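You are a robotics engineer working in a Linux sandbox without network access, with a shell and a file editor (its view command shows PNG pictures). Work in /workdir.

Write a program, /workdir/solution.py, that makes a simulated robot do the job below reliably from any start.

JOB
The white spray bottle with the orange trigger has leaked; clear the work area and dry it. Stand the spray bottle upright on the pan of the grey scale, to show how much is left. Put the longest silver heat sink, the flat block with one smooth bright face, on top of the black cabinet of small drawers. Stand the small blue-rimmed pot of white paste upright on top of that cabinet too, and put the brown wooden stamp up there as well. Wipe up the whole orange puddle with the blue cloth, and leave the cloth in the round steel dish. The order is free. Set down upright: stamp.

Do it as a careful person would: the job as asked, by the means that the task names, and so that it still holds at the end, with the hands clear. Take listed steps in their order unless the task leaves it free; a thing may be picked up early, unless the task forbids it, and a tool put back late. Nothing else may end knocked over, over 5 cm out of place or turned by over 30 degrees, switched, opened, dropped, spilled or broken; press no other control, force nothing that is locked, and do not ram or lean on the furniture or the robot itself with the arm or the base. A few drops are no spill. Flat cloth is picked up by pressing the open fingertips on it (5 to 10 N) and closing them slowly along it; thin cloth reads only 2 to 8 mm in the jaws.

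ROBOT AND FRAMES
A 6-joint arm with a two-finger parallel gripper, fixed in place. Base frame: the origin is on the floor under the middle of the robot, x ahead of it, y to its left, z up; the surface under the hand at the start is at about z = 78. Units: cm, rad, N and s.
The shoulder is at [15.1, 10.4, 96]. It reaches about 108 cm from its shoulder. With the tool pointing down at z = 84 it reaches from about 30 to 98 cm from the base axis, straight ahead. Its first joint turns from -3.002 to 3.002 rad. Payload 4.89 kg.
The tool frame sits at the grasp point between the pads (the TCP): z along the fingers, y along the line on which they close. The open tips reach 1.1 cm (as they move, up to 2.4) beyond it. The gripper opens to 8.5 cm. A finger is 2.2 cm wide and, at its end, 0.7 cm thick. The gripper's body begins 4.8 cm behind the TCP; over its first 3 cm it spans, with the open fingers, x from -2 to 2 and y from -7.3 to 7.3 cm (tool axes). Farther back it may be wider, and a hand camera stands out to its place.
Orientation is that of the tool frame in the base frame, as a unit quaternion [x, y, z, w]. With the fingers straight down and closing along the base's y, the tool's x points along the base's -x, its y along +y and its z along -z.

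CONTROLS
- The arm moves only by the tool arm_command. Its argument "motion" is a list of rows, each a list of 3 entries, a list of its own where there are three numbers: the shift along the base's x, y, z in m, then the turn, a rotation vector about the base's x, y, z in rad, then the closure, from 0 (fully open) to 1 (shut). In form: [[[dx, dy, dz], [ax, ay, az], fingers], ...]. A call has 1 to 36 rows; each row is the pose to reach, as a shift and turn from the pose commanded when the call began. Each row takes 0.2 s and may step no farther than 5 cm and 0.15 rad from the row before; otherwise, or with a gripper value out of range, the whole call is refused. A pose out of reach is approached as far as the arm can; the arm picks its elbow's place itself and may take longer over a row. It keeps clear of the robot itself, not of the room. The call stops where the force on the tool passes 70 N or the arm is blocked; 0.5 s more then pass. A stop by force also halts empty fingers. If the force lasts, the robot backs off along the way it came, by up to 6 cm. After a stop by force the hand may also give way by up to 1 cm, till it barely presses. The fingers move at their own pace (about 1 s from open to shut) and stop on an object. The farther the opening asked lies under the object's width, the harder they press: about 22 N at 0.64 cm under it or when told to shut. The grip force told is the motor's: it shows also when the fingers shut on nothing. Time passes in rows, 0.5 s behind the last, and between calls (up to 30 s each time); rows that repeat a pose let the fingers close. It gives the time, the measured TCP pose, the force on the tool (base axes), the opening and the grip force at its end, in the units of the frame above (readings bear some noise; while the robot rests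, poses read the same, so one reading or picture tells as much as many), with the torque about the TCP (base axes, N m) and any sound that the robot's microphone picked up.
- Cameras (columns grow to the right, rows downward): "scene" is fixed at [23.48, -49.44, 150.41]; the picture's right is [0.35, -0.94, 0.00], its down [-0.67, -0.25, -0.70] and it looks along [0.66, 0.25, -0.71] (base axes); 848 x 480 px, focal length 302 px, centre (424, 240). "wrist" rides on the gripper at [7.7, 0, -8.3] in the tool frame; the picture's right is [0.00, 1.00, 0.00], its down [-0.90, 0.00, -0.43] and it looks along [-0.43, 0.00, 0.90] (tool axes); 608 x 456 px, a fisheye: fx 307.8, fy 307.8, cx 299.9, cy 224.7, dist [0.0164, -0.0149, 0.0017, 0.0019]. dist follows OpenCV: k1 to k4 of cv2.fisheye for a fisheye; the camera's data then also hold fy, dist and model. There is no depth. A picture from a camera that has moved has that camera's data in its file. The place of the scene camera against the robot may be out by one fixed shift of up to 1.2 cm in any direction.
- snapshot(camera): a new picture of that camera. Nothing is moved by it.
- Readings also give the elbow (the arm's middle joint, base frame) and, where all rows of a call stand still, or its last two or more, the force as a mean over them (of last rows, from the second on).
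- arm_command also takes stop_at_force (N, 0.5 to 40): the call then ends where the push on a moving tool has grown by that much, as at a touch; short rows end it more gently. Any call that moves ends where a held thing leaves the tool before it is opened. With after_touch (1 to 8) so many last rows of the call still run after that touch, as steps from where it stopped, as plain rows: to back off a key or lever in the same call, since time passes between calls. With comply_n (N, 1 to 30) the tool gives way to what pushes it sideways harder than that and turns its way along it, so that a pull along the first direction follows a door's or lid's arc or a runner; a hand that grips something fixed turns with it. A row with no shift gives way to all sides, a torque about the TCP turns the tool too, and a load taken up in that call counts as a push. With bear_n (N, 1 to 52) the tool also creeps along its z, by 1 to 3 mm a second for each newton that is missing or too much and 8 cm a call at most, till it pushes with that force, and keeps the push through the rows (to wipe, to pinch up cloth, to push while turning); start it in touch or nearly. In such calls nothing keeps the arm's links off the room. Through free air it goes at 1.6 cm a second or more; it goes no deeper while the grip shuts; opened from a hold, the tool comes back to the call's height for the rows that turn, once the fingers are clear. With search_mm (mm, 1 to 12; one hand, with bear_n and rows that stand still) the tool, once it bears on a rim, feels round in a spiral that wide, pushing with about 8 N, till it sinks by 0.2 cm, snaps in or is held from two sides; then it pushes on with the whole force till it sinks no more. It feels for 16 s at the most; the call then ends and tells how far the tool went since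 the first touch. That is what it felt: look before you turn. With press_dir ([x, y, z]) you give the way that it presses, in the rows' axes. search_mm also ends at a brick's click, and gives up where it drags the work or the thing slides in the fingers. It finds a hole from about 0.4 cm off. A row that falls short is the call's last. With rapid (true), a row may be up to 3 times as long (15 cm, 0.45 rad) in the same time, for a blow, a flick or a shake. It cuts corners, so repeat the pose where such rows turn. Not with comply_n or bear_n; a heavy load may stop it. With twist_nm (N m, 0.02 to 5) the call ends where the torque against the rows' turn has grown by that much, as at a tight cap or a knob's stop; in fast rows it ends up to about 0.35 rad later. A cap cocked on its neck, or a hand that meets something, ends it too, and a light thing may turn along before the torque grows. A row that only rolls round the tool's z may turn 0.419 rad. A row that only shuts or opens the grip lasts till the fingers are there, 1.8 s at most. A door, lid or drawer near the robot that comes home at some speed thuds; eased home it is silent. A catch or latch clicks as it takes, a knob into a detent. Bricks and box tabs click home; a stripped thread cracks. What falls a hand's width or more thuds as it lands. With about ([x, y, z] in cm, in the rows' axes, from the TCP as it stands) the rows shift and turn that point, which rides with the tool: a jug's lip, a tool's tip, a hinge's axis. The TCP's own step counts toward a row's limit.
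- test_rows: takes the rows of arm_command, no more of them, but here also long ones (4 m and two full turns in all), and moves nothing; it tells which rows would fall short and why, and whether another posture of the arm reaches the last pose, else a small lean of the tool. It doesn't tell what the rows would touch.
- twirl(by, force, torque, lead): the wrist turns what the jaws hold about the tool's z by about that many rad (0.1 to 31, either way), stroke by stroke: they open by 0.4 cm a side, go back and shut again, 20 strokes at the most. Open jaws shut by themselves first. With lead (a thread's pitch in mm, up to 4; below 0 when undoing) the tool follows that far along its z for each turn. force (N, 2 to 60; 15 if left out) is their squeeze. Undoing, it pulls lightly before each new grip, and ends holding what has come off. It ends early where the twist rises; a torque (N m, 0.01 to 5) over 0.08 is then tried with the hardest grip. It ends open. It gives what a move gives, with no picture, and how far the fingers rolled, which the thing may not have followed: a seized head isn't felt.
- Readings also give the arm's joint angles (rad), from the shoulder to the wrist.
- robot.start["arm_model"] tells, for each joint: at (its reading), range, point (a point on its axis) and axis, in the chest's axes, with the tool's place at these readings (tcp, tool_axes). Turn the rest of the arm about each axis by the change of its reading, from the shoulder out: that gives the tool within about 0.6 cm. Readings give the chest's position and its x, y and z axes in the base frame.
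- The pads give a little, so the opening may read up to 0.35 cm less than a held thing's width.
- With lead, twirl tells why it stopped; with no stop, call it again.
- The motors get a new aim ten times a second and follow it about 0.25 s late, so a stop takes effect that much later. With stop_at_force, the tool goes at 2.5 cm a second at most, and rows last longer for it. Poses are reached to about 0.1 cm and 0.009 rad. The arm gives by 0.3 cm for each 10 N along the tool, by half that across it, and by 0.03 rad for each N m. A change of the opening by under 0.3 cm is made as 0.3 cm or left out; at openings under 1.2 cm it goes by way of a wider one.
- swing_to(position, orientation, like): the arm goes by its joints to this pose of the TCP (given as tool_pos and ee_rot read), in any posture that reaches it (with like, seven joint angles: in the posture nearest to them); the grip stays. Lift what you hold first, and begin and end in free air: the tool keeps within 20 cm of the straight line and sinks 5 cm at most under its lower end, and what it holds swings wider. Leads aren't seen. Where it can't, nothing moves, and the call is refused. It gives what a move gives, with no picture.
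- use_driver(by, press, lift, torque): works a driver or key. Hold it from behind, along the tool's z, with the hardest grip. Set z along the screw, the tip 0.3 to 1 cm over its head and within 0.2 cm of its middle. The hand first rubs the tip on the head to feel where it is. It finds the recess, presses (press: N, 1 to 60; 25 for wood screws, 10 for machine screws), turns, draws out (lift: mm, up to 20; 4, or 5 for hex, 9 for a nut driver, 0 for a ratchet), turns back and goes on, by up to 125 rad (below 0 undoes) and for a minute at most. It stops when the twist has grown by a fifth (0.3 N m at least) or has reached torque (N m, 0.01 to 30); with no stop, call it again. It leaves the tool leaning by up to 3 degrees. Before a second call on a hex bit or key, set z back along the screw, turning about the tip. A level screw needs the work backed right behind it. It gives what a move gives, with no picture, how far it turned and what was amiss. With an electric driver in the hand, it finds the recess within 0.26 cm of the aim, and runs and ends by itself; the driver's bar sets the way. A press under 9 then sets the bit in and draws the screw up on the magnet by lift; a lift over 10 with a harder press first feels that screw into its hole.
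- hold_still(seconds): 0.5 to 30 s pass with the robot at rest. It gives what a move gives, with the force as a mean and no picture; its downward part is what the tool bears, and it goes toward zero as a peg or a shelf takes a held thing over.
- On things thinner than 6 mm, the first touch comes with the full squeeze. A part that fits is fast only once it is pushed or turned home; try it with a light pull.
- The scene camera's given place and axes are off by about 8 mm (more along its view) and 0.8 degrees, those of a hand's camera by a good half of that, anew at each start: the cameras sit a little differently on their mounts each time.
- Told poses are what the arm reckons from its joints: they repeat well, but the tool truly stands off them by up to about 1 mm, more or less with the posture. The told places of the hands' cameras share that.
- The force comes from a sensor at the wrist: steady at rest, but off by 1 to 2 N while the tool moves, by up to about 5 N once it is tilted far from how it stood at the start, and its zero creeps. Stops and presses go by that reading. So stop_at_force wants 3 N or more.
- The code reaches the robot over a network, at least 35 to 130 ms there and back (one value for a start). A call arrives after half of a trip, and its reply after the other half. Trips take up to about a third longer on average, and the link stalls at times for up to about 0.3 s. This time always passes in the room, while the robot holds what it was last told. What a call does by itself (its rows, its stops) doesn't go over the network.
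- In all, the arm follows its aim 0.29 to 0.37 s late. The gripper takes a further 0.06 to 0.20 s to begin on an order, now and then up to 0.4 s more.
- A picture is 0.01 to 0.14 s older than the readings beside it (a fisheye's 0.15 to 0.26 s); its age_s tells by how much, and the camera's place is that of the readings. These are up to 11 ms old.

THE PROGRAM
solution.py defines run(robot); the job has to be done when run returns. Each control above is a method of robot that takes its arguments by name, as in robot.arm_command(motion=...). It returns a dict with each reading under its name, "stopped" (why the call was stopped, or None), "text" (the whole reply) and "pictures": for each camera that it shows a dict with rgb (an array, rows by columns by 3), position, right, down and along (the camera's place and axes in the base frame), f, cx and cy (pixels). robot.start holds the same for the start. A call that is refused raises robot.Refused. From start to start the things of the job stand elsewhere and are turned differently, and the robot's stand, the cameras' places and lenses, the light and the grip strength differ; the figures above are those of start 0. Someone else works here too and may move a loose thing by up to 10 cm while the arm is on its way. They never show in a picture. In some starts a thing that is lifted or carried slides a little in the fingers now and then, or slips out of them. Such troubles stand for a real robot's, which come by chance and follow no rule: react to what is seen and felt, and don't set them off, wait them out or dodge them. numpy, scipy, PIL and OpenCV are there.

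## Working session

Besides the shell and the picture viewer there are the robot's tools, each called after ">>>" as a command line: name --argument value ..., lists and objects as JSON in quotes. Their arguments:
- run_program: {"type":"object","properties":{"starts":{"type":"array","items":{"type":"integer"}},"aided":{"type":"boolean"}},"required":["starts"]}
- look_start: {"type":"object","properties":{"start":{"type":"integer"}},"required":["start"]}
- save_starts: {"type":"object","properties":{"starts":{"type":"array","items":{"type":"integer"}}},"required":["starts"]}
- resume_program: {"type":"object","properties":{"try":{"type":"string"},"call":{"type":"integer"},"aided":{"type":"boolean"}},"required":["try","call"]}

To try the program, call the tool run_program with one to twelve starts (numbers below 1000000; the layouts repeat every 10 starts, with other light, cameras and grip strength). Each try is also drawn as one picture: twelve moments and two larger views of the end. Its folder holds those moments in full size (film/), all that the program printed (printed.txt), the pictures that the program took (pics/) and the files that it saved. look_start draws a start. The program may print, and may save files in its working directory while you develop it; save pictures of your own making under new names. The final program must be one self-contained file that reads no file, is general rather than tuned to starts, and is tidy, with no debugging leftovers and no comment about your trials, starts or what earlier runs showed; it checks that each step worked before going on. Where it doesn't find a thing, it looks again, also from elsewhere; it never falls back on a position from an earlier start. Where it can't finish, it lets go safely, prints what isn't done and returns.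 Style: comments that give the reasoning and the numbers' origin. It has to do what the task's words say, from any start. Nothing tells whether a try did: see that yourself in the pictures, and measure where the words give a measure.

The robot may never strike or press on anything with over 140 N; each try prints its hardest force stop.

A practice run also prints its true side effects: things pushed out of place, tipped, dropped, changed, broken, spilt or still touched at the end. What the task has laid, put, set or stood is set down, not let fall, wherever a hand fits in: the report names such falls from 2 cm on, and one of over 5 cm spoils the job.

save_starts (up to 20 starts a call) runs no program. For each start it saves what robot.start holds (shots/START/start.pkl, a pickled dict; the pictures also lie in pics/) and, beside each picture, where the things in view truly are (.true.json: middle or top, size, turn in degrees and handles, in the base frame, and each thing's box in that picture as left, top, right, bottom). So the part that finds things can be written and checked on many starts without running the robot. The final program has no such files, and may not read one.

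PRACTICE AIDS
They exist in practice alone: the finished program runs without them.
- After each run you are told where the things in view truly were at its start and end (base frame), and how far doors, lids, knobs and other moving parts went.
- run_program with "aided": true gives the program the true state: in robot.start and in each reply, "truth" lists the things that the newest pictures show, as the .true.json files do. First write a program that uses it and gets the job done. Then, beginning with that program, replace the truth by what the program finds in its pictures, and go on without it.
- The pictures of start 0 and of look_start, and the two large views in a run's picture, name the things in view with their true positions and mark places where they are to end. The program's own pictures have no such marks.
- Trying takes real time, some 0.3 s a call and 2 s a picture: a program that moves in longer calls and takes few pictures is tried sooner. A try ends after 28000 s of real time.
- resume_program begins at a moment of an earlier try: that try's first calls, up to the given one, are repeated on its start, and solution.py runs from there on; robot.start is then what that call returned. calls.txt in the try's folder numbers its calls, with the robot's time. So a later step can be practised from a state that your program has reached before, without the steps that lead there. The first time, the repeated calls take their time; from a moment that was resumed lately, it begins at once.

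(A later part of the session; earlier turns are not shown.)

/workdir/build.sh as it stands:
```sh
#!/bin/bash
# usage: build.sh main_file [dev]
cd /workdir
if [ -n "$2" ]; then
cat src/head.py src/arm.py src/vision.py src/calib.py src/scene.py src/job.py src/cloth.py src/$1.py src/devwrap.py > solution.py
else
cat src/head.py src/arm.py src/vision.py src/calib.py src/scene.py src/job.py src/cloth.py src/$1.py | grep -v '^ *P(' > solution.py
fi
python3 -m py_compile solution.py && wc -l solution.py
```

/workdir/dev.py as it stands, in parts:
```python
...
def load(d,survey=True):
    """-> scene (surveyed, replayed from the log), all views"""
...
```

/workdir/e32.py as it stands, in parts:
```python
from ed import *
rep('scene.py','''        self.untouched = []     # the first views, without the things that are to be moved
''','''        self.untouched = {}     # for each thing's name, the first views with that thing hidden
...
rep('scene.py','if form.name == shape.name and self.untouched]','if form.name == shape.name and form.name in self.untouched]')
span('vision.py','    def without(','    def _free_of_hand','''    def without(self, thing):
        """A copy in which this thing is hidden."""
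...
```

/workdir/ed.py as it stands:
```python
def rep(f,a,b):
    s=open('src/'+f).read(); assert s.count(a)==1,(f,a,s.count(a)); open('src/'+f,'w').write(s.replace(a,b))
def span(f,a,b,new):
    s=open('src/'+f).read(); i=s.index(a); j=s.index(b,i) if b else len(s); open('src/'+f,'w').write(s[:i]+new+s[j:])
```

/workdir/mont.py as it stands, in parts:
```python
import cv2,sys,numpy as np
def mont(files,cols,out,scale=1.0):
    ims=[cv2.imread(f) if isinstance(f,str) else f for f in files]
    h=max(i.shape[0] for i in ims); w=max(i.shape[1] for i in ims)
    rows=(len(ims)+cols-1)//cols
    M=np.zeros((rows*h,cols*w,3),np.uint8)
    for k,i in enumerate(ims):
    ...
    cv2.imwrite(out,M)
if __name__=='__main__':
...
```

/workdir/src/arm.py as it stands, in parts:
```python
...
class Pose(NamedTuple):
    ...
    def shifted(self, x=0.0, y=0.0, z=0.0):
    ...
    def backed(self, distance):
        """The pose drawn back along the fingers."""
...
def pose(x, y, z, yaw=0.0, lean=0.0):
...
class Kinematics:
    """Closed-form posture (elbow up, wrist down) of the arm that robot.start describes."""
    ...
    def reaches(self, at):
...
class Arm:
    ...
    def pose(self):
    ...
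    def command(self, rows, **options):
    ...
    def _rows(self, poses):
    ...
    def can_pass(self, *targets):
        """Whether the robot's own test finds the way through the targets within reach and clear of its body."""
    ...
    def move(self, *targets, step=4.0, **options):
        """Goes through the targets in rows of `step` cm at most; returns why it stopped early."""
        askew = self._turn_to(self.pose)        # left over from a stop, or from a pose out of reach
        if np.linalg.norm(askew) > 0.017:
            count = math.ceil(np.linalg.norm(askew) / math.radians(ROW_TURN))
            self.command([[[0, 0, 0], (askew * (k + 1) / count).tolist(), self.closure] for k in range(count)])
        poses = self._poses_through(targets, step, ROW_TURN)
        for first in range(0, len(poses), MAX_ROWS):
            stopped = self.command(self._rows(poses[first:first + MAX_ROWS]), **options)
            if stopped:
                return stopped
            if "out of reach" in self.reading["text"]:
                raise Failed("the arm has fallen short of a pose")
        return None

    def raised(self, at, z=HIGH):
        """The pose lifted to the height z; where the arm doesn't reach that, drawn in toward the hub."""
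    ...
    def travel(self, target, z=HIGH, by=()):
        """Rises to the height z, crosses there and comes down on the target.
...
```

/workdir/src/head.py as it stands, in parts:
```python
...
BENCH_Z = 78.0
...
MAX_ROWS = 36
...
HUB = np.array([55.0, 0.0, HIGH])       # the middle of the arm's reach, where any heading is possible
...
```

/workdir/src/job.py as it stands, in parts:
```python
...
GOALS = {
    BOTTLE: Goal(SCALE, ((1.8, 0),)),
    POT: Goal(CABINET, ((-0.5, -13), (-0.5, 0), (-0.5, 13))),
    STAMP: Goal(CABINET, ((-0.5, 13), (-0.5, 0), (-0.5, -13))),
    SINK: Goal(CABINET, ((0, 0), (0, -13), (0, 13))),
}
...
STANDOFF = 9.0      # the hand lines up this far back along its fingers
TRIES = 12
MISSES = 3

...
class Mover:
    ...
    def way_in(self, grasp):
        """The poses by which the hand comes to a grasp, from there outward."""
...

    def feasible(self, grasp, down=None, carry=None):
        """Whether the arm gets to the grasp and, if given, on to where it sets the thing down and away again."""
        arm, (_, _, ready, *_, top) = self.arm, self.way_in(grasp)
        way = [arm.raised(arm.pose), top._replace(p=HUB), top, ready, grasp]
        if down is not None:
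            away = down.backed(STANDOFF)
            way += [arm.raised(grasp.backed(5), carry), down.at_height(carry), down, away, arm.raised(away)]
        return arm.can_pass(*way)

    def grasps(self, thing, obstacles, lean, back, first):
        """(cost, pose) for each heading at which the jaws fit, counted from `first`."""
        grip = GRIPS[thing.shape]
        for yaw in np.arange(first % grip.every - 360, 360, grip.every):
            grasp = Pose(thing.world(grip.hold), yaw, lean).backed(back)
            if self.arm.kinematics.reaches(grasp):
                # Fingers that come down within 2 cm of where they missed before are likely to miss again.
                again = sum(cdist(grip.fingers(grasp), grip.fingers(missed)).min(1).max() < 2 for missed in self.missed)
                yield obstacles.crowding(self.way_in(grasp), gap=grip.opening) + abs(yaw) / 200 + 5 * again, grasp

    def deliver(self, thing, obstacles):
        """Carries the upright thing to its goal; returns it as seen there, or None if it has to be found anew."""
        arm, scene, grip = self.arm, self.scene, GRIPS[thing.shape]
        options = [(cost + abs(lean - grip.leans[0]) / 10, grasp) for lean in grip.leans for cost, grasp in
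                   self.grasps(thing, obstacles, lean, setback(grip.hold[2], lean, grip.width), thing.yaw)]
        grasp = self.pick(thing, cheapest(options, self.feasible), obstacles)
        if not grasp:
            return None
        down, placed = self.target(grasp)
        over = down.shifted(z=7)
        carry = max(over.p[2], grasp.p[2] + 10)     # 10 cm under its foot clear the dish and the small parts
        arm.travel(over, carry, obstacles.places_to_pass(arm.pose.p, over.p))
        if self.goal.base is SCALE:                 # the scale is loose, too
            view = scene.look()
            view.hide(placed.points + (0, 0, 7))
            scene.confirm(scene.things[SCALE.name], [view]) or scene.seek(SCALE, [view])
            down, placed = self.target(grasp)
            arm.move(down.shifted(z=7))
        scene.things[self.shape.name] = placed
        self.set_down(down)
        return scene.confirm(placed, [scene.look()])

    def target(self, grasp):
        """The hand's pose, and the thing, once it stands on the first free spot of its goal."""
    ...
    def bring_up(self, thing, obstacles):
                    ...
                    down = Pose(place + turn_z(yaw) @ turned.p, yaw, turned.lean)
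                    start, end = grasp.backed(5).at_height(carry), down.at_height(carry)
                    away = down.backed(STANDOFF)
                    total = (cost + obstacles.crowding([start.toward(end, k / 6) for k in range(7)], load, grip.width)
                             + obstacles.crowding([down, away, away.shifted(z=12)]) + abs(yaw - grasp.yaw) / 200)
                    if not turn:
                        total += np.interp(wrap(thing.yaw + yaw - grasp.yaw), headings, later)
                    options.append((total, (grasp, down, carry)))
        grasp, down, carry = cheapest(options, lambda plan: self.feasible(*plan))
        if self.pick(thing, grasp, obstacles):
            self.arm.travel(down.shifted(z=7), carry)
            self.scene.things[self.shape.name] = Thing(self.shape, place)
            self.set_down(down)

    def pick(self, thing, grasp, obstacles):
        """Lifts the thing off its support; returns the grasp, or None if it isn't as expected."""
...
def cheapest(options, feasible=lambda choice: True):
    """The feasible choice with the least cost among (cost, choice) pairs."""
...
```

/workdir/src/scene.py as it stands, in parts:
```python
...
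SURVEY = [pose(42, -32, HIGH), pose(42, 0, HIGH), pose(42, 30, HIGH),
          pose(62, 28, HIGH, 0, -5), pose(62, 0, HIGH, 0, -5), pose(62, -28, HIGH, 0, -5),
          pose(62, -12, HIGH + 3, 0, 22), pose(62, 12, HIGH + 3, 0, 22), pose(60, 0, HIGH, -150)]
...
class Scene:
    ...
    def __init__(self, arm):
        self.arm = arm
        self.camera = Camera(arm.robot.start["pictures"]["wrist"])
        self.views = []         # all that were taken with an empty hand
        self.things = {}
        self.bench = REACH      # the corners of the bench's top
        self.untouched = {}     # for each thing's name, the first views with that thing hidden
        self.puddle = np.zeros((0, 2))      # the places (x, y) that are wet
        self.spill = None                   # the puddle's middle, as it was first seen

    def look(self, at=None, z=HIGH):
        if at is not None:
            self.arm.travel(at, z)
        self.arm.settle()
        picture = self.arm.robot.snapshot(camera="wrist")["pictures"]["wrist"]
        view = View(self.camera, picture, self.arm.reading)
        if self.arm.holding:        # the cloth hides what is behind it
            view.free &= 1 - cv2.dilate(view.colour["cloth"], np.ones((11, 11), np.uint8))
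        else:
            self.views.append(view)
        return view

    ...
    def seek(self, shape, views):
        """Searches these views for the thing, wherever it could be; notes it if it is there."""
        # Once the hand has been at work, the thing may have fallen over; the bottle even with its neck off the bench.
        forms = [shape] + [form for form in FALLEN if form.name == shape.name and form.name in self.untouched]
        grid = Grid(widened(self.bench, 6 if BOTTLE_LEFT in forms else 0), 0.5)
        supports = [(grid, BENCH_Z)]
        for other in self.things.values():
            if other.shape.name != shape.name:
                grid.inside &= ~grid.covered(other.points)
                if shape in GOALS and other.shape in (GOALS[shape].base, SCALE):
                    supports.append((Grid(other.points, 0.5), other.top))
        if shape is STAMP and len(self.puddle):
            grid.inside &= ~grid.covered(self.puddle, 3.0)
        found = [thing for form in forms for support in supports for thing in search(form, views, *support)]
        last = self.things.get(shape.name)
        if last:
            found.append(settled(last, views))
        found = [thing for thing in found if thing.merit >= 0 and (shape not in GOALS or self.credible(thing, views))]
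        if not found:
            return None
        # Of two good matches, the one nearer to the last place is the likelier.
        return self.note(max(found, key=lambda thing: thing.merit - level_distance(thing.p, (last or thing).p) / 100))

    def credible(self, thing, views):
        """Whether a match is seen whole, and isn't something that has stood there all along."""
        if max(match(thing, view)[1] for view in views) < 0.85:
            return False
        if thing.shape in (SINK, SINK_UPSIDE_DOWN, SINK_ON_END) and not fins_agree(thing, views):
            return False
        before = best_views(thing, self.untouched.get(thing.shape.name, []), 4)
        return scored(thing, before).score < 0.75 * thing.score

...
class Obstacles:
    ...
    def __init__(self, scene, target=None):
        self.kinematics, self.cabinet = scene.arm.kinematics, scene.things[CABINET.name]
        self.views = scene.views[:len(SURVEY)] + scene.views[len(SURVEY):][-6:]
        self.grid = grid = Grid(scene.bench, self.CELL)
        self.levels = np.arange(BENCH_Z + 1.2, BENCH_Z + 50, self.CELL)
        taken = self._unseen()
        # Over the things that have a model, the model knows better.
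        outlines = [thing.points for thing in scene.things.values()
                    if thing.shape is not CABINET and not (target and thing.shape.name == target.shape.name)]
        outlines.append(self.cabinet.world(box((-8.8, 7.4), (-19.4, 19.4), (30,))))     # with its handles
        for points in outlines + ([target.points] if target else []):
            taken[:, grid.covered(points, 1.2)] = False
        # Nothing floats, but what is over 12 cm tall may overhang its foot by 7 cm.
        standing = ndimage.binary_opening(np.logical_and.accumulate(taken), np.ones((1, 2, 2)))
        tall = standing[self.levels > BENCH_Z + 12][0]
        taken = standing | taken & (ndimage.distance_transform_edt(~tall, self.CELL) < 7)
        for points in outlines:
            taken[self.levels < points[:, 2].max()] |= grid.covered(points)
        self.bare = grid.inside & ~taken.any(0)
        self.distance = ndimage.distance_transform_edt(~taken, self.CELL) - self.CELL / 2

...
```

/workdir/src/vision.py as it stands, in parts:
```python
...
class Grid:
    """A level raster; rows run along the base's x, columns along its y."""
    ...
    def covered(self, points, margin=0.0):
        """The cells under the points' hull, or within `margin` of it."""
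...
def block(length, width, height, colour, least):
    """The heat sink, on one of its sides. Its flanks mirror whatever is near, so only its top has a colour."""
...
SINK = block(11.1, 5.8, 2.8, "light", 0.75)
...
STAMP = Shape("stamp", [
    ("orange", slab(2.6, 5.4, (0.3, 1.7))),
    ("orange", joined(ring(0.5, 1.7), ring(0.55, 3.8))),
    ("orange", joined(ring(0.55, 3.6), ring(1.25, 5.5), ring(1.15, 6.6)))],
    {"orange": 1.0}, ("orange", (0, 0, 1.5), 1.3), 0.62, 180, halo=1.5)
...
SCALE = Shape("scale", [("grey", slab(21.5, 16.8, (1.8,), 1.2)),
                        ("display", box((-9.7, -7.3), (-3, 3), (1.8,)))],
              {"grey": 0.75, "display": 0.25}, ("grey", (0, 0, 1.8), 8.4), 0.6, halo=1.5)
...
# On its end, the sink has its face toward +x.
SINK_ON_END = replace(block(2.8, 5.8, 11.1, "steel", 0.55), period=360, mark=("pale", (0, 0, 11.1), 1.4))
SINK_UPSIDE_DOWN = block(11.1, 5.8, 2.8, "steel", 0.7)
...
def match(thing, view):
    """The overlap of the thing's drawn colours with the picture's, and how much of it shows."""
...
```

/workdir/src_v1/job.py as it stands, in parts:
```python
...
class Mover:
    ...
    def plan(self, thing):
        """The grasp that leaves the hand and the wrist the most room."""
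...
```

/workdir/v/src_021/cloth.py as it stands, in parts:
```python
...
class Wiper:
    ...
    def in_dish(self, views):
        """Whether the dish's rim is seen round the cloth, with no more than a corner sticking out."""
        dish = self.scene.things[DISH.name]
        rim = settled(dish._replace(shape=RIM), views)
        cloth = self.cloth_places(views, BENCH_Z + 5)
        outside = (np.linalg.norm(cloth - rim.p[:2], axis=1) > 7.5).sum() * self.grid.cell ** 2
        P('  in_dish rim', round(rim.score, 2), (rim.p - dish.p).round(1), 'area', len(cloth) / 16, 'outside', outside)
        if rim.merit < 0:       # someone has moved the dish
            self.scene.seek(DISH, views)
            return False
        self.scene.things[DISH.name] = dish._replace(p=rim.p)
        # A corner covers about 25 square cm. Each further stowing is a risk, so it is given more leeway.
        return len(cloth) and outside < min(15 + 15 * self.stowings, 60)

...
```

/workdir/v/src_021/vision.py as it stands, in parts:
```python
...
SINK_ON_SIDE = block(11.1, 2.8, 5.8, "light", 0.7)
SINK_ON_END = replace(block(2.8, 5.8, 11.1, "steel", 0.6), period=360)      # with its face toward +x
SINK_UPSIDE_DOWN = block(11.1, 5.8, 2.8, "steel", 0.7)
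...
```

```bash
cd /workdir && python3 - <<'E'
import sys; sys.argv=['x']
from dev import *
K=Kinematics(pickle.load(open('shots/0/start.pkl','rb')))
for name,y,z in (('stamp',20,113.5),('sink',7,110.7),('pot',-6,110.6),('pot-10',-16,110.6)):
  for x in (93.5,92.5,91.5):
    print(name,x,[(l,[int(K.reaches(pose(x,y,z+dz,0,l))) for dz in (-1.5,0,3,5,7)]+[int(K.reaches(pose(x,y,z,0,l).backed(9)))]) for l in (22,28,35)])
E
grep -v "travel<look\| view " runs/023_start110/log.txt | cut -c1-150 | sed -n '70,135p'
```

```text
stamp 93.5 [(22, [1, 1, 1, 0, 0, 1]), (28, [1, 1, 1, 1, 1, 1]), (35, [1, 1, 1, 1, 1, 1])]
stamp 92.5 [(22, [1, 1, 1, 1, 0, 1]), (28, [1, 1, 1, 1, 1, 1]), (35, [1, 1, 1, 1, 1, 1])]
stamp 91.5 [(22, [1, 1, 1, 1, 0, 1]), (28, [1, 1, 1, 1, 1, 1]), (35, [1, 1, 1, 1, 1, 1])]
sink 93.5 [(22, [1, 1, 1, 1, 1, 1]), (28, [1, 1, 1, 1, 1, 1]), (35, [1, 1, 1, 1, 1, 1])]
sink 92.5 [(22, [1, 1, 1, 1, 1, 1]), (28, [1, 1, 1, 1, 1, 1]), (35, [1, 1, 1, 1, 1, 1])]
sink 91.5 [(22, [1, 1, 1, 1, 1, 1]), (28, [1, 1, 1, 1, 1, 1]), (35, [1, 1, 1, 1, 1, 1])]
pot 93.5 [(22, [1, 1, 1, 1, 1, 1]), (28, [1, 1, 1, 1, 1, 1]), (35, [1, 1, 1, 1, 1, 1])]
pot 92.5 [(22, [1, 1, 1, 1, 1, 1]), (28, [1, 1, 1, 1, 1, 1]), (35, [1, 1, 1, 1, 1, 1])]
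pot 91.5 [(22, [1, 1, 1, 1, 1, 1]), (28, [1, 1, 1, 1, 1, 1]), (35, [1, 1, 1, 1, 1, 1])]
pot-10 93.5 [(22, [1, 1, 1, 1, 1, 1]), (28, [1, 1, 1, 1, 1, 1]), (35, [1, 1, 1, 1, 1, 1])]
pot-10 92.5 [(22, [1, 1, 1, 1, 1, 1]), (28, [1, 1, 1, 1, 1, 1]), (35, [1, 1, 1, 1, 1, 1])]
pot-10 91.5 [(22, [1, 1, 1, 1, 1, 1]), (28, [1, 1, 1, 1, 1, 1]), (35, [1, 1, 1, 1, 1, 1])]
  confirm spray bottle 0.83 
  note BOTTLE [44.1, -1.1, 78.0] 32 0.83
#165 256s set_gap<pick<deliver [43.5, -1.4, 108.2] Fz 0.5 gap 5.45   
#166 260s pick<deliver [43.6, -1.5, 99.2] Fz 0.5 gap 5.45   
#167 262s grip<pick<deliver [43.6, -1.5, 99.2] Fz 0.6 gap 2.4   
#168 264s pick<deliver [43.6, -1.5, 104.7] Fz -5.5 gap 2.4   
#169 268s travel<deliver [71.2, -31.0, 108.0] Fz -5.2 gap 2.4   
  confirm scale 0.9 
  note SCALE [69.8, -31.0, 78.0] 0 0.9
#172 270s deliver [71.0, -31.0, 108.0] Fz -5.2 gap 2.4   
#173 272s set_down<deliver [71.1, -31.0, 103.6] Fz -5.1 gap 2.4   
#174 278s set_down<deliver [71.0, -31.0, 101.0] Fz -5.2 gap 2.4 STOP stopped in row 25: the force on the tool changed by as much as was asked; the com
#175 280s set_gap<set_down<deliver [71.1, -31.0, 101.0] Fz -0.1 gap 8.53   
#176 282s set_down<deliver [71.1, -31.0, 110.0] Fz -0.2 gap 8.53   
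  confirm spray bottle 0.86 
  note BOTTLE [71.6, -30.8, 79.8] 0 0.86
  note POT [67.6, 14.6, 78.0] 0 0.83
#185 test every row is in reach
#186 294s travel<pick<deliver [63.8, 14.6, 123.0] Fz 0.0 gap 8.53   
  confirm paste pot 0.87 
  note POT [67.6, 14.6, 78.0] 0 0.87
#189 297s pick<deliver [63.9, 14.7, 88.8] Fz 0.6 gap 8.53   
  confirm paste pot 0.84 
  note POT [67.6, 14.6, 78.0] 0 0.84
#192 303s pick<deliver [67.3, 14.6, 80.6] Fz 0.6 gap 8.53   
#193 305s grip<pick<deliver [67.3, 14.6, 80.5] Fz 0.6 gap 6.24   
#194 307s pick<deliver [65.4, 14.6, 85.6] Fz -2.1 gap 6.24   
#195 312s travel<deliver [93.0, -6.1, 117.6] Fz -1.7 gap 6.24   
#196 314s set_down<deliver [92.9, -6.0, 113.1] Fz -1.7 gap 6.24   
#197 320s set_down<deliver [93.0, -6.1, 110.6] Fz -1.8 gap 6.24 STOP stopped in row 26: the force on the tool changed by as much as was asked; the com
#198 321s set_gap<set_down<deliver [93.0, -6.1, 110.6] Fz 0.1 gap 8.53   
#199 323s set_down<deliver [89.6, -6.0, 118.9] Fz -0.4 gap 8.53   
  confirm paste pot 0.82 
  note POT [93.3, -6.1, 108.0] 0 0.82
  note STAMP [73.6, 39.5, 78.0] 0 0.85
#208 test every row is in reach
#209 335s travel<pick<deliver [71.3, 37.2, 123.0] Fz 0.1 gap 8.53   
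  confirm stamp 0.89 
  note STAMP [73.6, 39.5, 78.0] -5 0.89
#212 338s pick<deliver [71.0, 37.3, 91.8] Fz 0.5 gap 8.53   
  confirm stamp 0.86 
  note STAMP [73.5, 39.5, 78.0] -5 0.86
#215 341s set_gap<pick<deliver [71.0, 37.3, 91.8] Fz 0.5 gap 5.4   
#216 345s pick<deliver [73.4, 39.5, 83.5] Fz 0.6 gap 5.4   
#217 347s grip<pick<deliver [73.4, 39.5, 83.5] Fz 0.0 gap 2.48   
#218 349s pick<deliver [72.0, 38.3, 88.6] Fz -0.2 gap 2.48   
#219 353s travel<deliver [88.1, 18.5, 120.5] Fz -0.1 gap 0.0 STOP stopped in row 16: the held thing left the tool; the commanded pose is now the measu
#220 355s set_gap [88.0, 18.5, 120.5] Fz 0.0 gap 8.53   
  note STAMP_FLAT [74.4, 23.7, 78.0] 92 0.88
  note STAMP_FLAT [74.4, 23.7, 78.0] 92 0.89
  note STAMP_FLAT [74.4, 23.7, 78.0] 92 0.88
#260 test every row is in reach
#261 412s travel<pick<bring_up [74.3, 26.2, 123.0] Fz 0.3 gap 8.53   
  confirm stamp 0.93 
  note STAMP_FLAT [74.5, 23.7, 78.0] 94 0.93
#264 416s pick<bring_up [74.4, 26.2, 89.8] Fz 0.2 gap 8.53   
  confirm stamp 0.94 
  note STAMP_FLAT [74.5, 23.7, 78.0] 94 0.94
#267 419s set_gap<pick<bring_up [74.4, 26.2, 89.8] Fz 0.2 gap 5.45   
#268 424s pick<bring_up [74.4, 26.2, 80.8] Fz 0.6 gap 5.45   
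#269 425s grip<pick<bring_up [74.4, 26.2, 80.8] Fz 0.7 gap 2.48   
#270 427s pick<bring_up [74.4, 26.2, 86.3] Fz -0.2 gap 2.48   
#271 430s travel<bring_up [64.8, 12.0, 87.8] Fz 0.7 gap 2.48   
#272 432s set_down<bring_up [64.7, 12.0, 85.5] Fz 1.0 gap 2.48 STOP stopped in row 4: the force on the tool changed by as much as was asked; the comma
#273 433s set_gap<set_down<bring_up [64.7, 12.0, 85.5] Fz 0.5 gap 8.53   
#274 435s set_down<bring_up [64.7, 12.0, 94.5] Fz -0.2 gap 8.53   
```

```bash
cd /workdir && grep -v "travel<look\| view " runs/023_start110/log.txt | cut -c1-150 | sed -n '135,175p'; grep -h "set_down<deliver.*STOP" runs/023_start1*/log.txt | awk '{print $6}' | tr -d ']' | sort -n | uniq -c | tr '\n' ' '
```

```text
#274 435s set_down<bring_up [64.7, 12.0, 94.5] Fz -0.2 gap 8.53   
  note STAMP [66.1, 9.5, 78.0] -62 0.86
#281 test every row is in reach
#282 446s travel<pick<deliver [62.7, 9.5, 123.0] Fz 0.1 gap 8.53   
  confirm stamp 0.88 
  note STAMP [66.1, 9.5, 78.0] -65 0.88
#285 450s pick<deliver [62.8, 9.8, 91.8] Fz 0.3 gap 8.53   
  confirm stamp 0.87 
  note STAMP [66.3, 9.6, 78.0] -65 0.87
#288 452s set_gap<pick<deliver [62.8, 9.8, 91.8] Fz 0.4 gap 5.45   
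#289 457s pick<deliver [66.3, 9.5, 83.5] Fz 0.8 gap 5.45   
#290 459s grip<pick<deliver [66.3, 9.5, 83.5] Fz 0.9 gap 2.36   
#291 461s pick<deliver [64.4, 9.7, 88.6] Fz -0.1 gap 2.36   
#292 465s travel<deliver [92.5, 19.6, 120.4] Fz 0.1 gap 2.36   ['out of reach, approached as far as the arm can: row 18 (row 18: joint 3 at its end (1
  FAILED Not done: the stamp onto the cabinet (the arm has fallen short of a pose)
#293 469s let_go_safely [92.5, 19.6, 113.5] Fz 0.6 gap 2.36 STOP stopped in row 17: the force on the tool changed by as much as was asked; the command
#294 471s set_gap<let_go_safely [92.5, 19.6, 113.5] Fz 0.2 gap 8.53   
#295 473s let_go_safely [88.8, 18.6, 123.0] Fz -0.4 gap 8.53   
  note SINK [61.3, -5.5, 78.0] -5 0.99
#302 test every row is in reach
#303 483s travel<pick<deliver [57.4, -5.1, 122.9] Fz 0.2 gap 8.53   
  confirm heat sink 0.98 
  note SINK [61.4, -5.6, 78.0] -4 0.98
#306 487s pick<deliver [57.5, -5.3, 89.0] Fz 0.2 gap 8.53   
  confirm heat sink 0.98 
  note SINK [61.4, -5.5, 78.0] -5 0.98
#309 493s pick<deliver [60.9, -5.5, 80.6] Fz 0.2 gap 8.53   
#310 495s grip<pick<deliver [60.8, -5.4, 80.6] Fz 0.5 gap 5.8   
#311 497s pick<deliver [59.1, -5.3, 85.8] Fz -2.8 gap 5.8   
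#312 503s travel<deliver [93.2, 7.0, 117.6] Fz -2.4 gap 5.8   
#313 506s set_down<deliver [93.3, 6.9, 113.2] Fz -2.2 gap 5.8   
#314 511s set_down<deliver [93.2, 7.0, 110.7] Fz -1.5 gap 5.8 STOP stopped in row 25: the force on the tool changed by as much as was asked; the comma
#315 513s set_gap<set_down<deliver [93.2, 6.9, 110.7] Fz 0.6 gap 8.53   
#316 514s set_down<deliver [89.9, 6.9, 119.0] Fz 0.1 gap 8.53   
  confirm heat sink 0.77 
  note SINK [93.8, 6.9, 108.0] 0 0.77
  cloth [47.5 40.1 78. ] [46.7 39.8] area 892.75 spread 20.1 wet 54.6875 None
#331 533s travel<pinch [47.5, 40.1, 90.0] Fz -0.2 gap 8.53   
#332 536s pinch [47.5, 40.2, 84.0] Fz 0.6 gap 8.53   
#333 540s pinch [47.5, 40.1, 79.4] Fz 2.5 gap 8.53 STOP stopped in row 15: the force on the tool changed by as much as was asked; the commanded pose n
#334 546s grip<pinch [47.6, 40.1, 80.8] Fz 7.4 gap 0.96   
     10 101.0       2 101.1       3 110.5      12 110.6       9 110.7       1 113.4       8 113.5       1 114.1 
```

View /workdir/runs/023_start110/film.png

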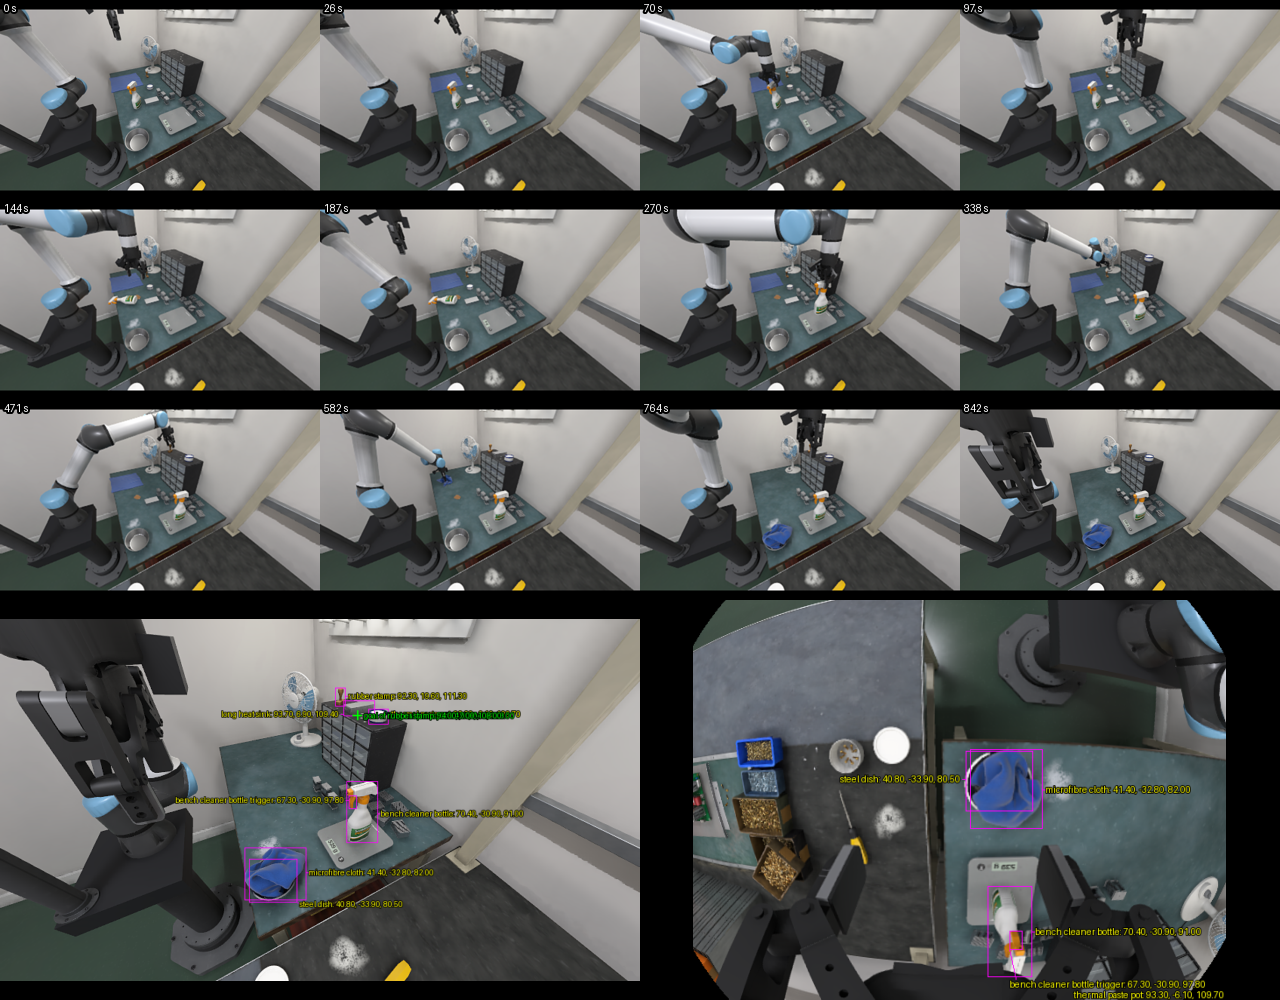

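```bash
cd /workdir && python3 - <<'E'
from ed import *
rep('vision.py','block(2.8, 5.8, 11.1, "steel", 0.55)','block(2.8, 5.8, 11.1, "steel", 0.6)')
rep('scene.py','''        self.views = []         # all that were taken with an empty hand
''','''        self.views = []         # with an empty hand: the last survey's, and the newest six since
''')
rep('scene.py','''            self.views.append(view)
''','''            self.views = self.views[:len(SURVEY)] + self.views[len(SURVEY):][-5:] + [view]
''')
rep('scene.py','''        self.views = scene.views[:len(SURVEY)] + scene.views[len(SURVEY):][-6:]
''','''        self.views = scene.views
''')
span('scene.py','        supports = [(grid, BENCH_Z)]','        if shape is STAMP and len','''        supports = [(grid, BENCH_Z)]
        others = [other for name, other in self.things.items() if name != shape.name]
        if shape in GOALS:
            supports += [(Grid(other.points, 0.5), other.top) for other in others
                         if other.shape in (GOALS[shape].base, SCALE)]
        for (top, z), other in itertools.product(supports, others):
            if other.top > z:
                top.inside &= ~top.covered(other.points)
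''')
span('scene.py','    def credible(self','        if thing.shape in (SINK, SINK_UP','''    def credible(self, thing, views):
        """Whether a match is where it was or seen whole, and isn't something that has stood there all along."""
        last = self.things.get(thing.shape.name)
        stayed = last and last.shape is thing.shape and np.linalg.norm(last.p - thing.p) < 1.5
        if not stayed and max(match(thing, view)[1] for view in views) < 0.85:
            return False
''')
rep('arm.py','''            stopped = self.command(self._rows(poses[first:first + MAX_ROWS]), **options)
            if stopped:
                return stopped
            if "out of reach" in self.reading["text"]:
''','''            part = poses[first:first + MAX_ROWS]
            stopped = self.command(self._rows(part), **options)
            if stopped:
                return stopped
            if "out of reach" in self.reading["text"] and np.linalg.norm(part[-1].p - self.pose.p) > 1.5:
''')
span('job.py','    def feasible(self','    def grasps(self','''    def feasible(self, grasp, down):
        """Whether the arm gets to the grasp, on to where it sets the thing down, and away from there."""
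        arm, (_, _, ready, *_, top) = self.arm, self.way_in(grasp)
        over, away = down.shifted(z=HOVER), down.backed(STANDOFF)
        return arm.kinematics.reaches(over) and arm.can_pass(
            arm.raised(arm.pose), top._replace(p=HUB), top, ready, grasp, ready, top, over, down, away, arm.raised(away))

''')
rep('job.py','''        grasp = self.pick(thing, cheapest(options, self.feasible), obstacles)
''','''        grasp = cheapest(options, lambda grasp: self.feasible(grasp, self.target(grasp)[0]))
        grasp = self.pick(thing, grasp, obstacles)
''')
rep('job.py','lambda plan: self.feasible(*plan))','lambda plan: self.feasible(*plan[:2]))')
rep('job.py','''TRIES = 12
''','''HOVER = 7.0         # a thing is brought this high over its place before it is lowered
TRIES = 12
''')
rep('job.py','over = down.shifted(z=7)','over = down.shifted(z=HOVER)')
rep('job.py','placed.points + (0, 0, 7)','placed.points + (0, 0, HOVER)')
rep('job.py','arm.move(down.shifted(z=7))','arm.move(down.shifted(z=HOVER))')
rep('job.py','self.arm.travel(down.shifted(z=7), carry)','self.arm.travel(down.shifted(z=HOVER), carry)')
E
sed -i 's/^sc.log=/XX/' rp.py; (python3 t32.py 023_start11{1,2,3,4} > v/a.txt 2>&1 & python3 t32.py 023_start11{5,6,7,8} > v/b.txt 2>&1; wait); cat v/a.txt v/b.txt
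```

```text
111 ttle 0.79 sh1.00 f b0.12 ok |  pot 0.85 sh0.89 f b0.06 ok | tamp 0.83 sh0.78 f b0.03 ok | sink 0.84 sh0.82 f1 b0.15 ok
112 ttle 0.79 sh1.00 f b0.17 ok |  pot 0.85 sh0.89 f b0.05 ok | tamp 0.82 sh0.71 f b0.03 ok | sink 0.84 sh0.81 f1 b0.09 ok
113 ttle 0.78 sh1.00 f b0.12 ok |  pot 0.85 sh0.86 f b0.06 ok | tamp 0.82 sh0.62 f b0.03 ok | sink 0.83 sh0.79 f1 b0.13 ok
114 ttle 0.80 sh1.00 f b0.12 ok |  pot 0.87 sh0.84 f b0.05 ok | tamp 0.84 sh0.98 f b0.03 ok | sink 0.82 sh0.80 f1 b0.15 ok
115 ttle 0.78 sh1.00 f b0.12 ok |  pot 0.85 sh0.88 f b0.07 ok | tamp 0.82 sh0.62 f b0.03 ok | sink 0.85 sh0.79 f1 b0.14 ok
116 ttle 0.80 sh1.00 f b0.17 ok |  pot 0.87 sh0.79 f b0.05 ok | tamp 0.81 sh0.75 f b0.03 ok | sink 0.83 sh0.79 f1 b0.13 ok
117 ttle 0.78 sh1.00 f b0.16 ok |  pot 0.87 sh0.88 f b0.05 ok | tamp 0.82 sh0.62 f b0.03 ok | sink 0.84 sh0.81 f1 b0.09 ok
118 ttle 0.79 sh1.00 f b0.11 ok |  pot 0.85 sh0.89 f b0.05 ok | tamp 0.83 sh0.68 f b0.03 ok | sink 0.83 sh0.82 f1 b0.09 ok
```

```bash
cd /workdir && for s in $(seq 110 120); do echo $s $(grep "in_dish\|  wet\|  cloth" runs/023_start$s/log.txt | sed 's/  cloth.*area/c/; s/in_dish rim/D/; s/\[[^]]*\]//' | tr '\n' '|'); done | cut -c1-260; python3 - <<'E'
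import cv2,numpy as np
ims=[cv2.imread(f'/workdir/runs/023_start{s}/film.png')[600:1000,690:1230] for s in range(110,121)]
ims=[cv2.resize(i,(405,300),interpolation=cv2.INTER_AREA) for i in ims]+[np.zeros((300,405,3),np.uint8)]
cv2.imwrite('/workdir/v/a.png',np.vstack([np.hstack(ims[i:i+4]) for i in range(0,12,4)]))
E
```

```text
110 c 892.75 spread 20.1 wet 54.6875 None|c 235.6875 spread 12.0 wet 54.6875 folded| wet 0.0 | D 0.35 area 143.25 outside 16.0625| D 0.33 area 144.375 outside 16.375|
111 c 931.5625 spread 20.2 wet 49.75 None|c 243.0625 spread 11.5 wet 49.75 folded| wet 0.0 | D 0.35 area 128.1875 outside 11.0| D 0.4 area 126.5 outside 10.75|
112 c 920.375 spread 20.2 wet 49.6875 None|c 240.5 spread 10.7 wet 49.6875 folded| wet 0.0 | D 0.4 area 115.625 outside 10.0| D 0.39 area 127.1875 outside 9.5|
113 c 904.75 spread 20.2 wet 49.3125 None|c 229.1875 spread 10.3 wet 49.3125 folded| wet 0.0 | D 0.4 area 109.125 outside 9.5| D 0.43 area 124.5625 outside 11.125|
114 c 895.9375 spread 20.3 wet 48.9375 None|c 252.0625 spread 11.1 wet 48.9375 folded| wet 0.0 | D 0.31 area 134.9375 outside 15.25| D 0.38 area 135.875 outside 14.375|
115 c 896.6875 spread 20.2 wet 46.75 None|c 247.0 spread 11.1 wet 46.75 folded| wet 0.0 | D 0.41 area 114.3125 outside 2.8125| D 0.44 area 119.375 outside 0.0|
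116 c 854.9375 spread 20.3 wet 54.6875 None|c 221.875 spread 11.7 wet 54.6875 folded| wet 0.0 | D 0.31 area 137.3125 outside 6.1875| D 0.35 area 127.5625 outside 1.625|
117 c 902.5625 spread 20.2 wet 53.75 None|c 217.0 spread 11.2 wet 53.75 folded| wet 0.0 | D 0.31 area 110.5625 outside 0.0| D 0.28 area 112.8125 outside 0.0625|
118 c 908.4375 spread 20.1 wet 50.125 None|c 254.125 spread 11.6 wet 50.125 folded| wet 0.0 | D 0.37 area 122.75 outside 6.1875| D 0.4 area 115.375 outside 3.375|
119 c 889.875 spread 20.1 wet 49.5625 None|c 201.0 spread 9.8 wet 49.5625 folded| wet 0.0 | D 0.38 area 114.8125 outside 6.1875| D 0.36 area 120.125 outside 5.625|
120 c 922.1875 spread 20.2 wet 48.4375 None|c 236.6875 spread 10.8 wet 48.4375 folded| wet 0.0 | D 0.4 area 111.375 outside 0.625| D 0.43 area 103.625 outside 0.0625|
```

View /workdir/v/a.png

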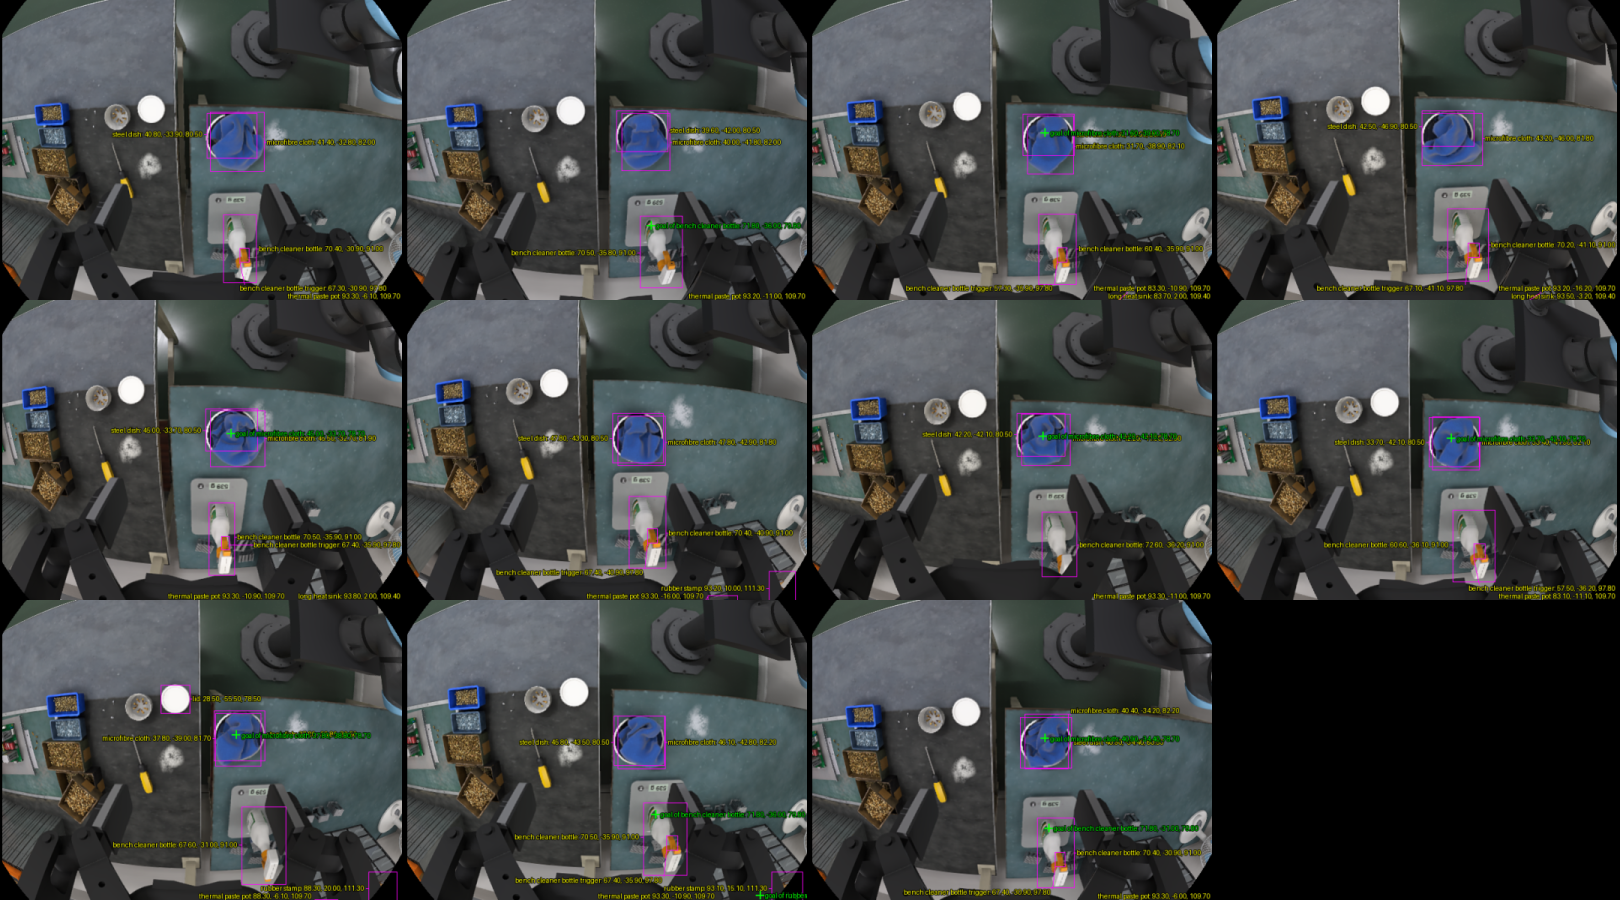

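```bash
cd /workdir && ./build.sh main dev && cp -r src v/src_024 && rm -f runs/021_start4*/pics/* runs/019_start*/pics/* && cat > chk.sh <<'E'
#!/bin/bash
for d in runs/$1_start*; do echo "== ${d#runs/} $(grep -c '^#' $d/log.txt) $(tail -1 $d/printed.txt | cut -c1-80)"; grep -n "FAILED\|left the tool\|REJECTED\|out of reach\|fall short\|miss<\|Traceback\|note [A-Z]*_\|passed its limit\|blocked" $d/log.txt | cut -c1-${2:-130}; done
E
chmod +x chk.sh
```

```text
1586 solution.py
```

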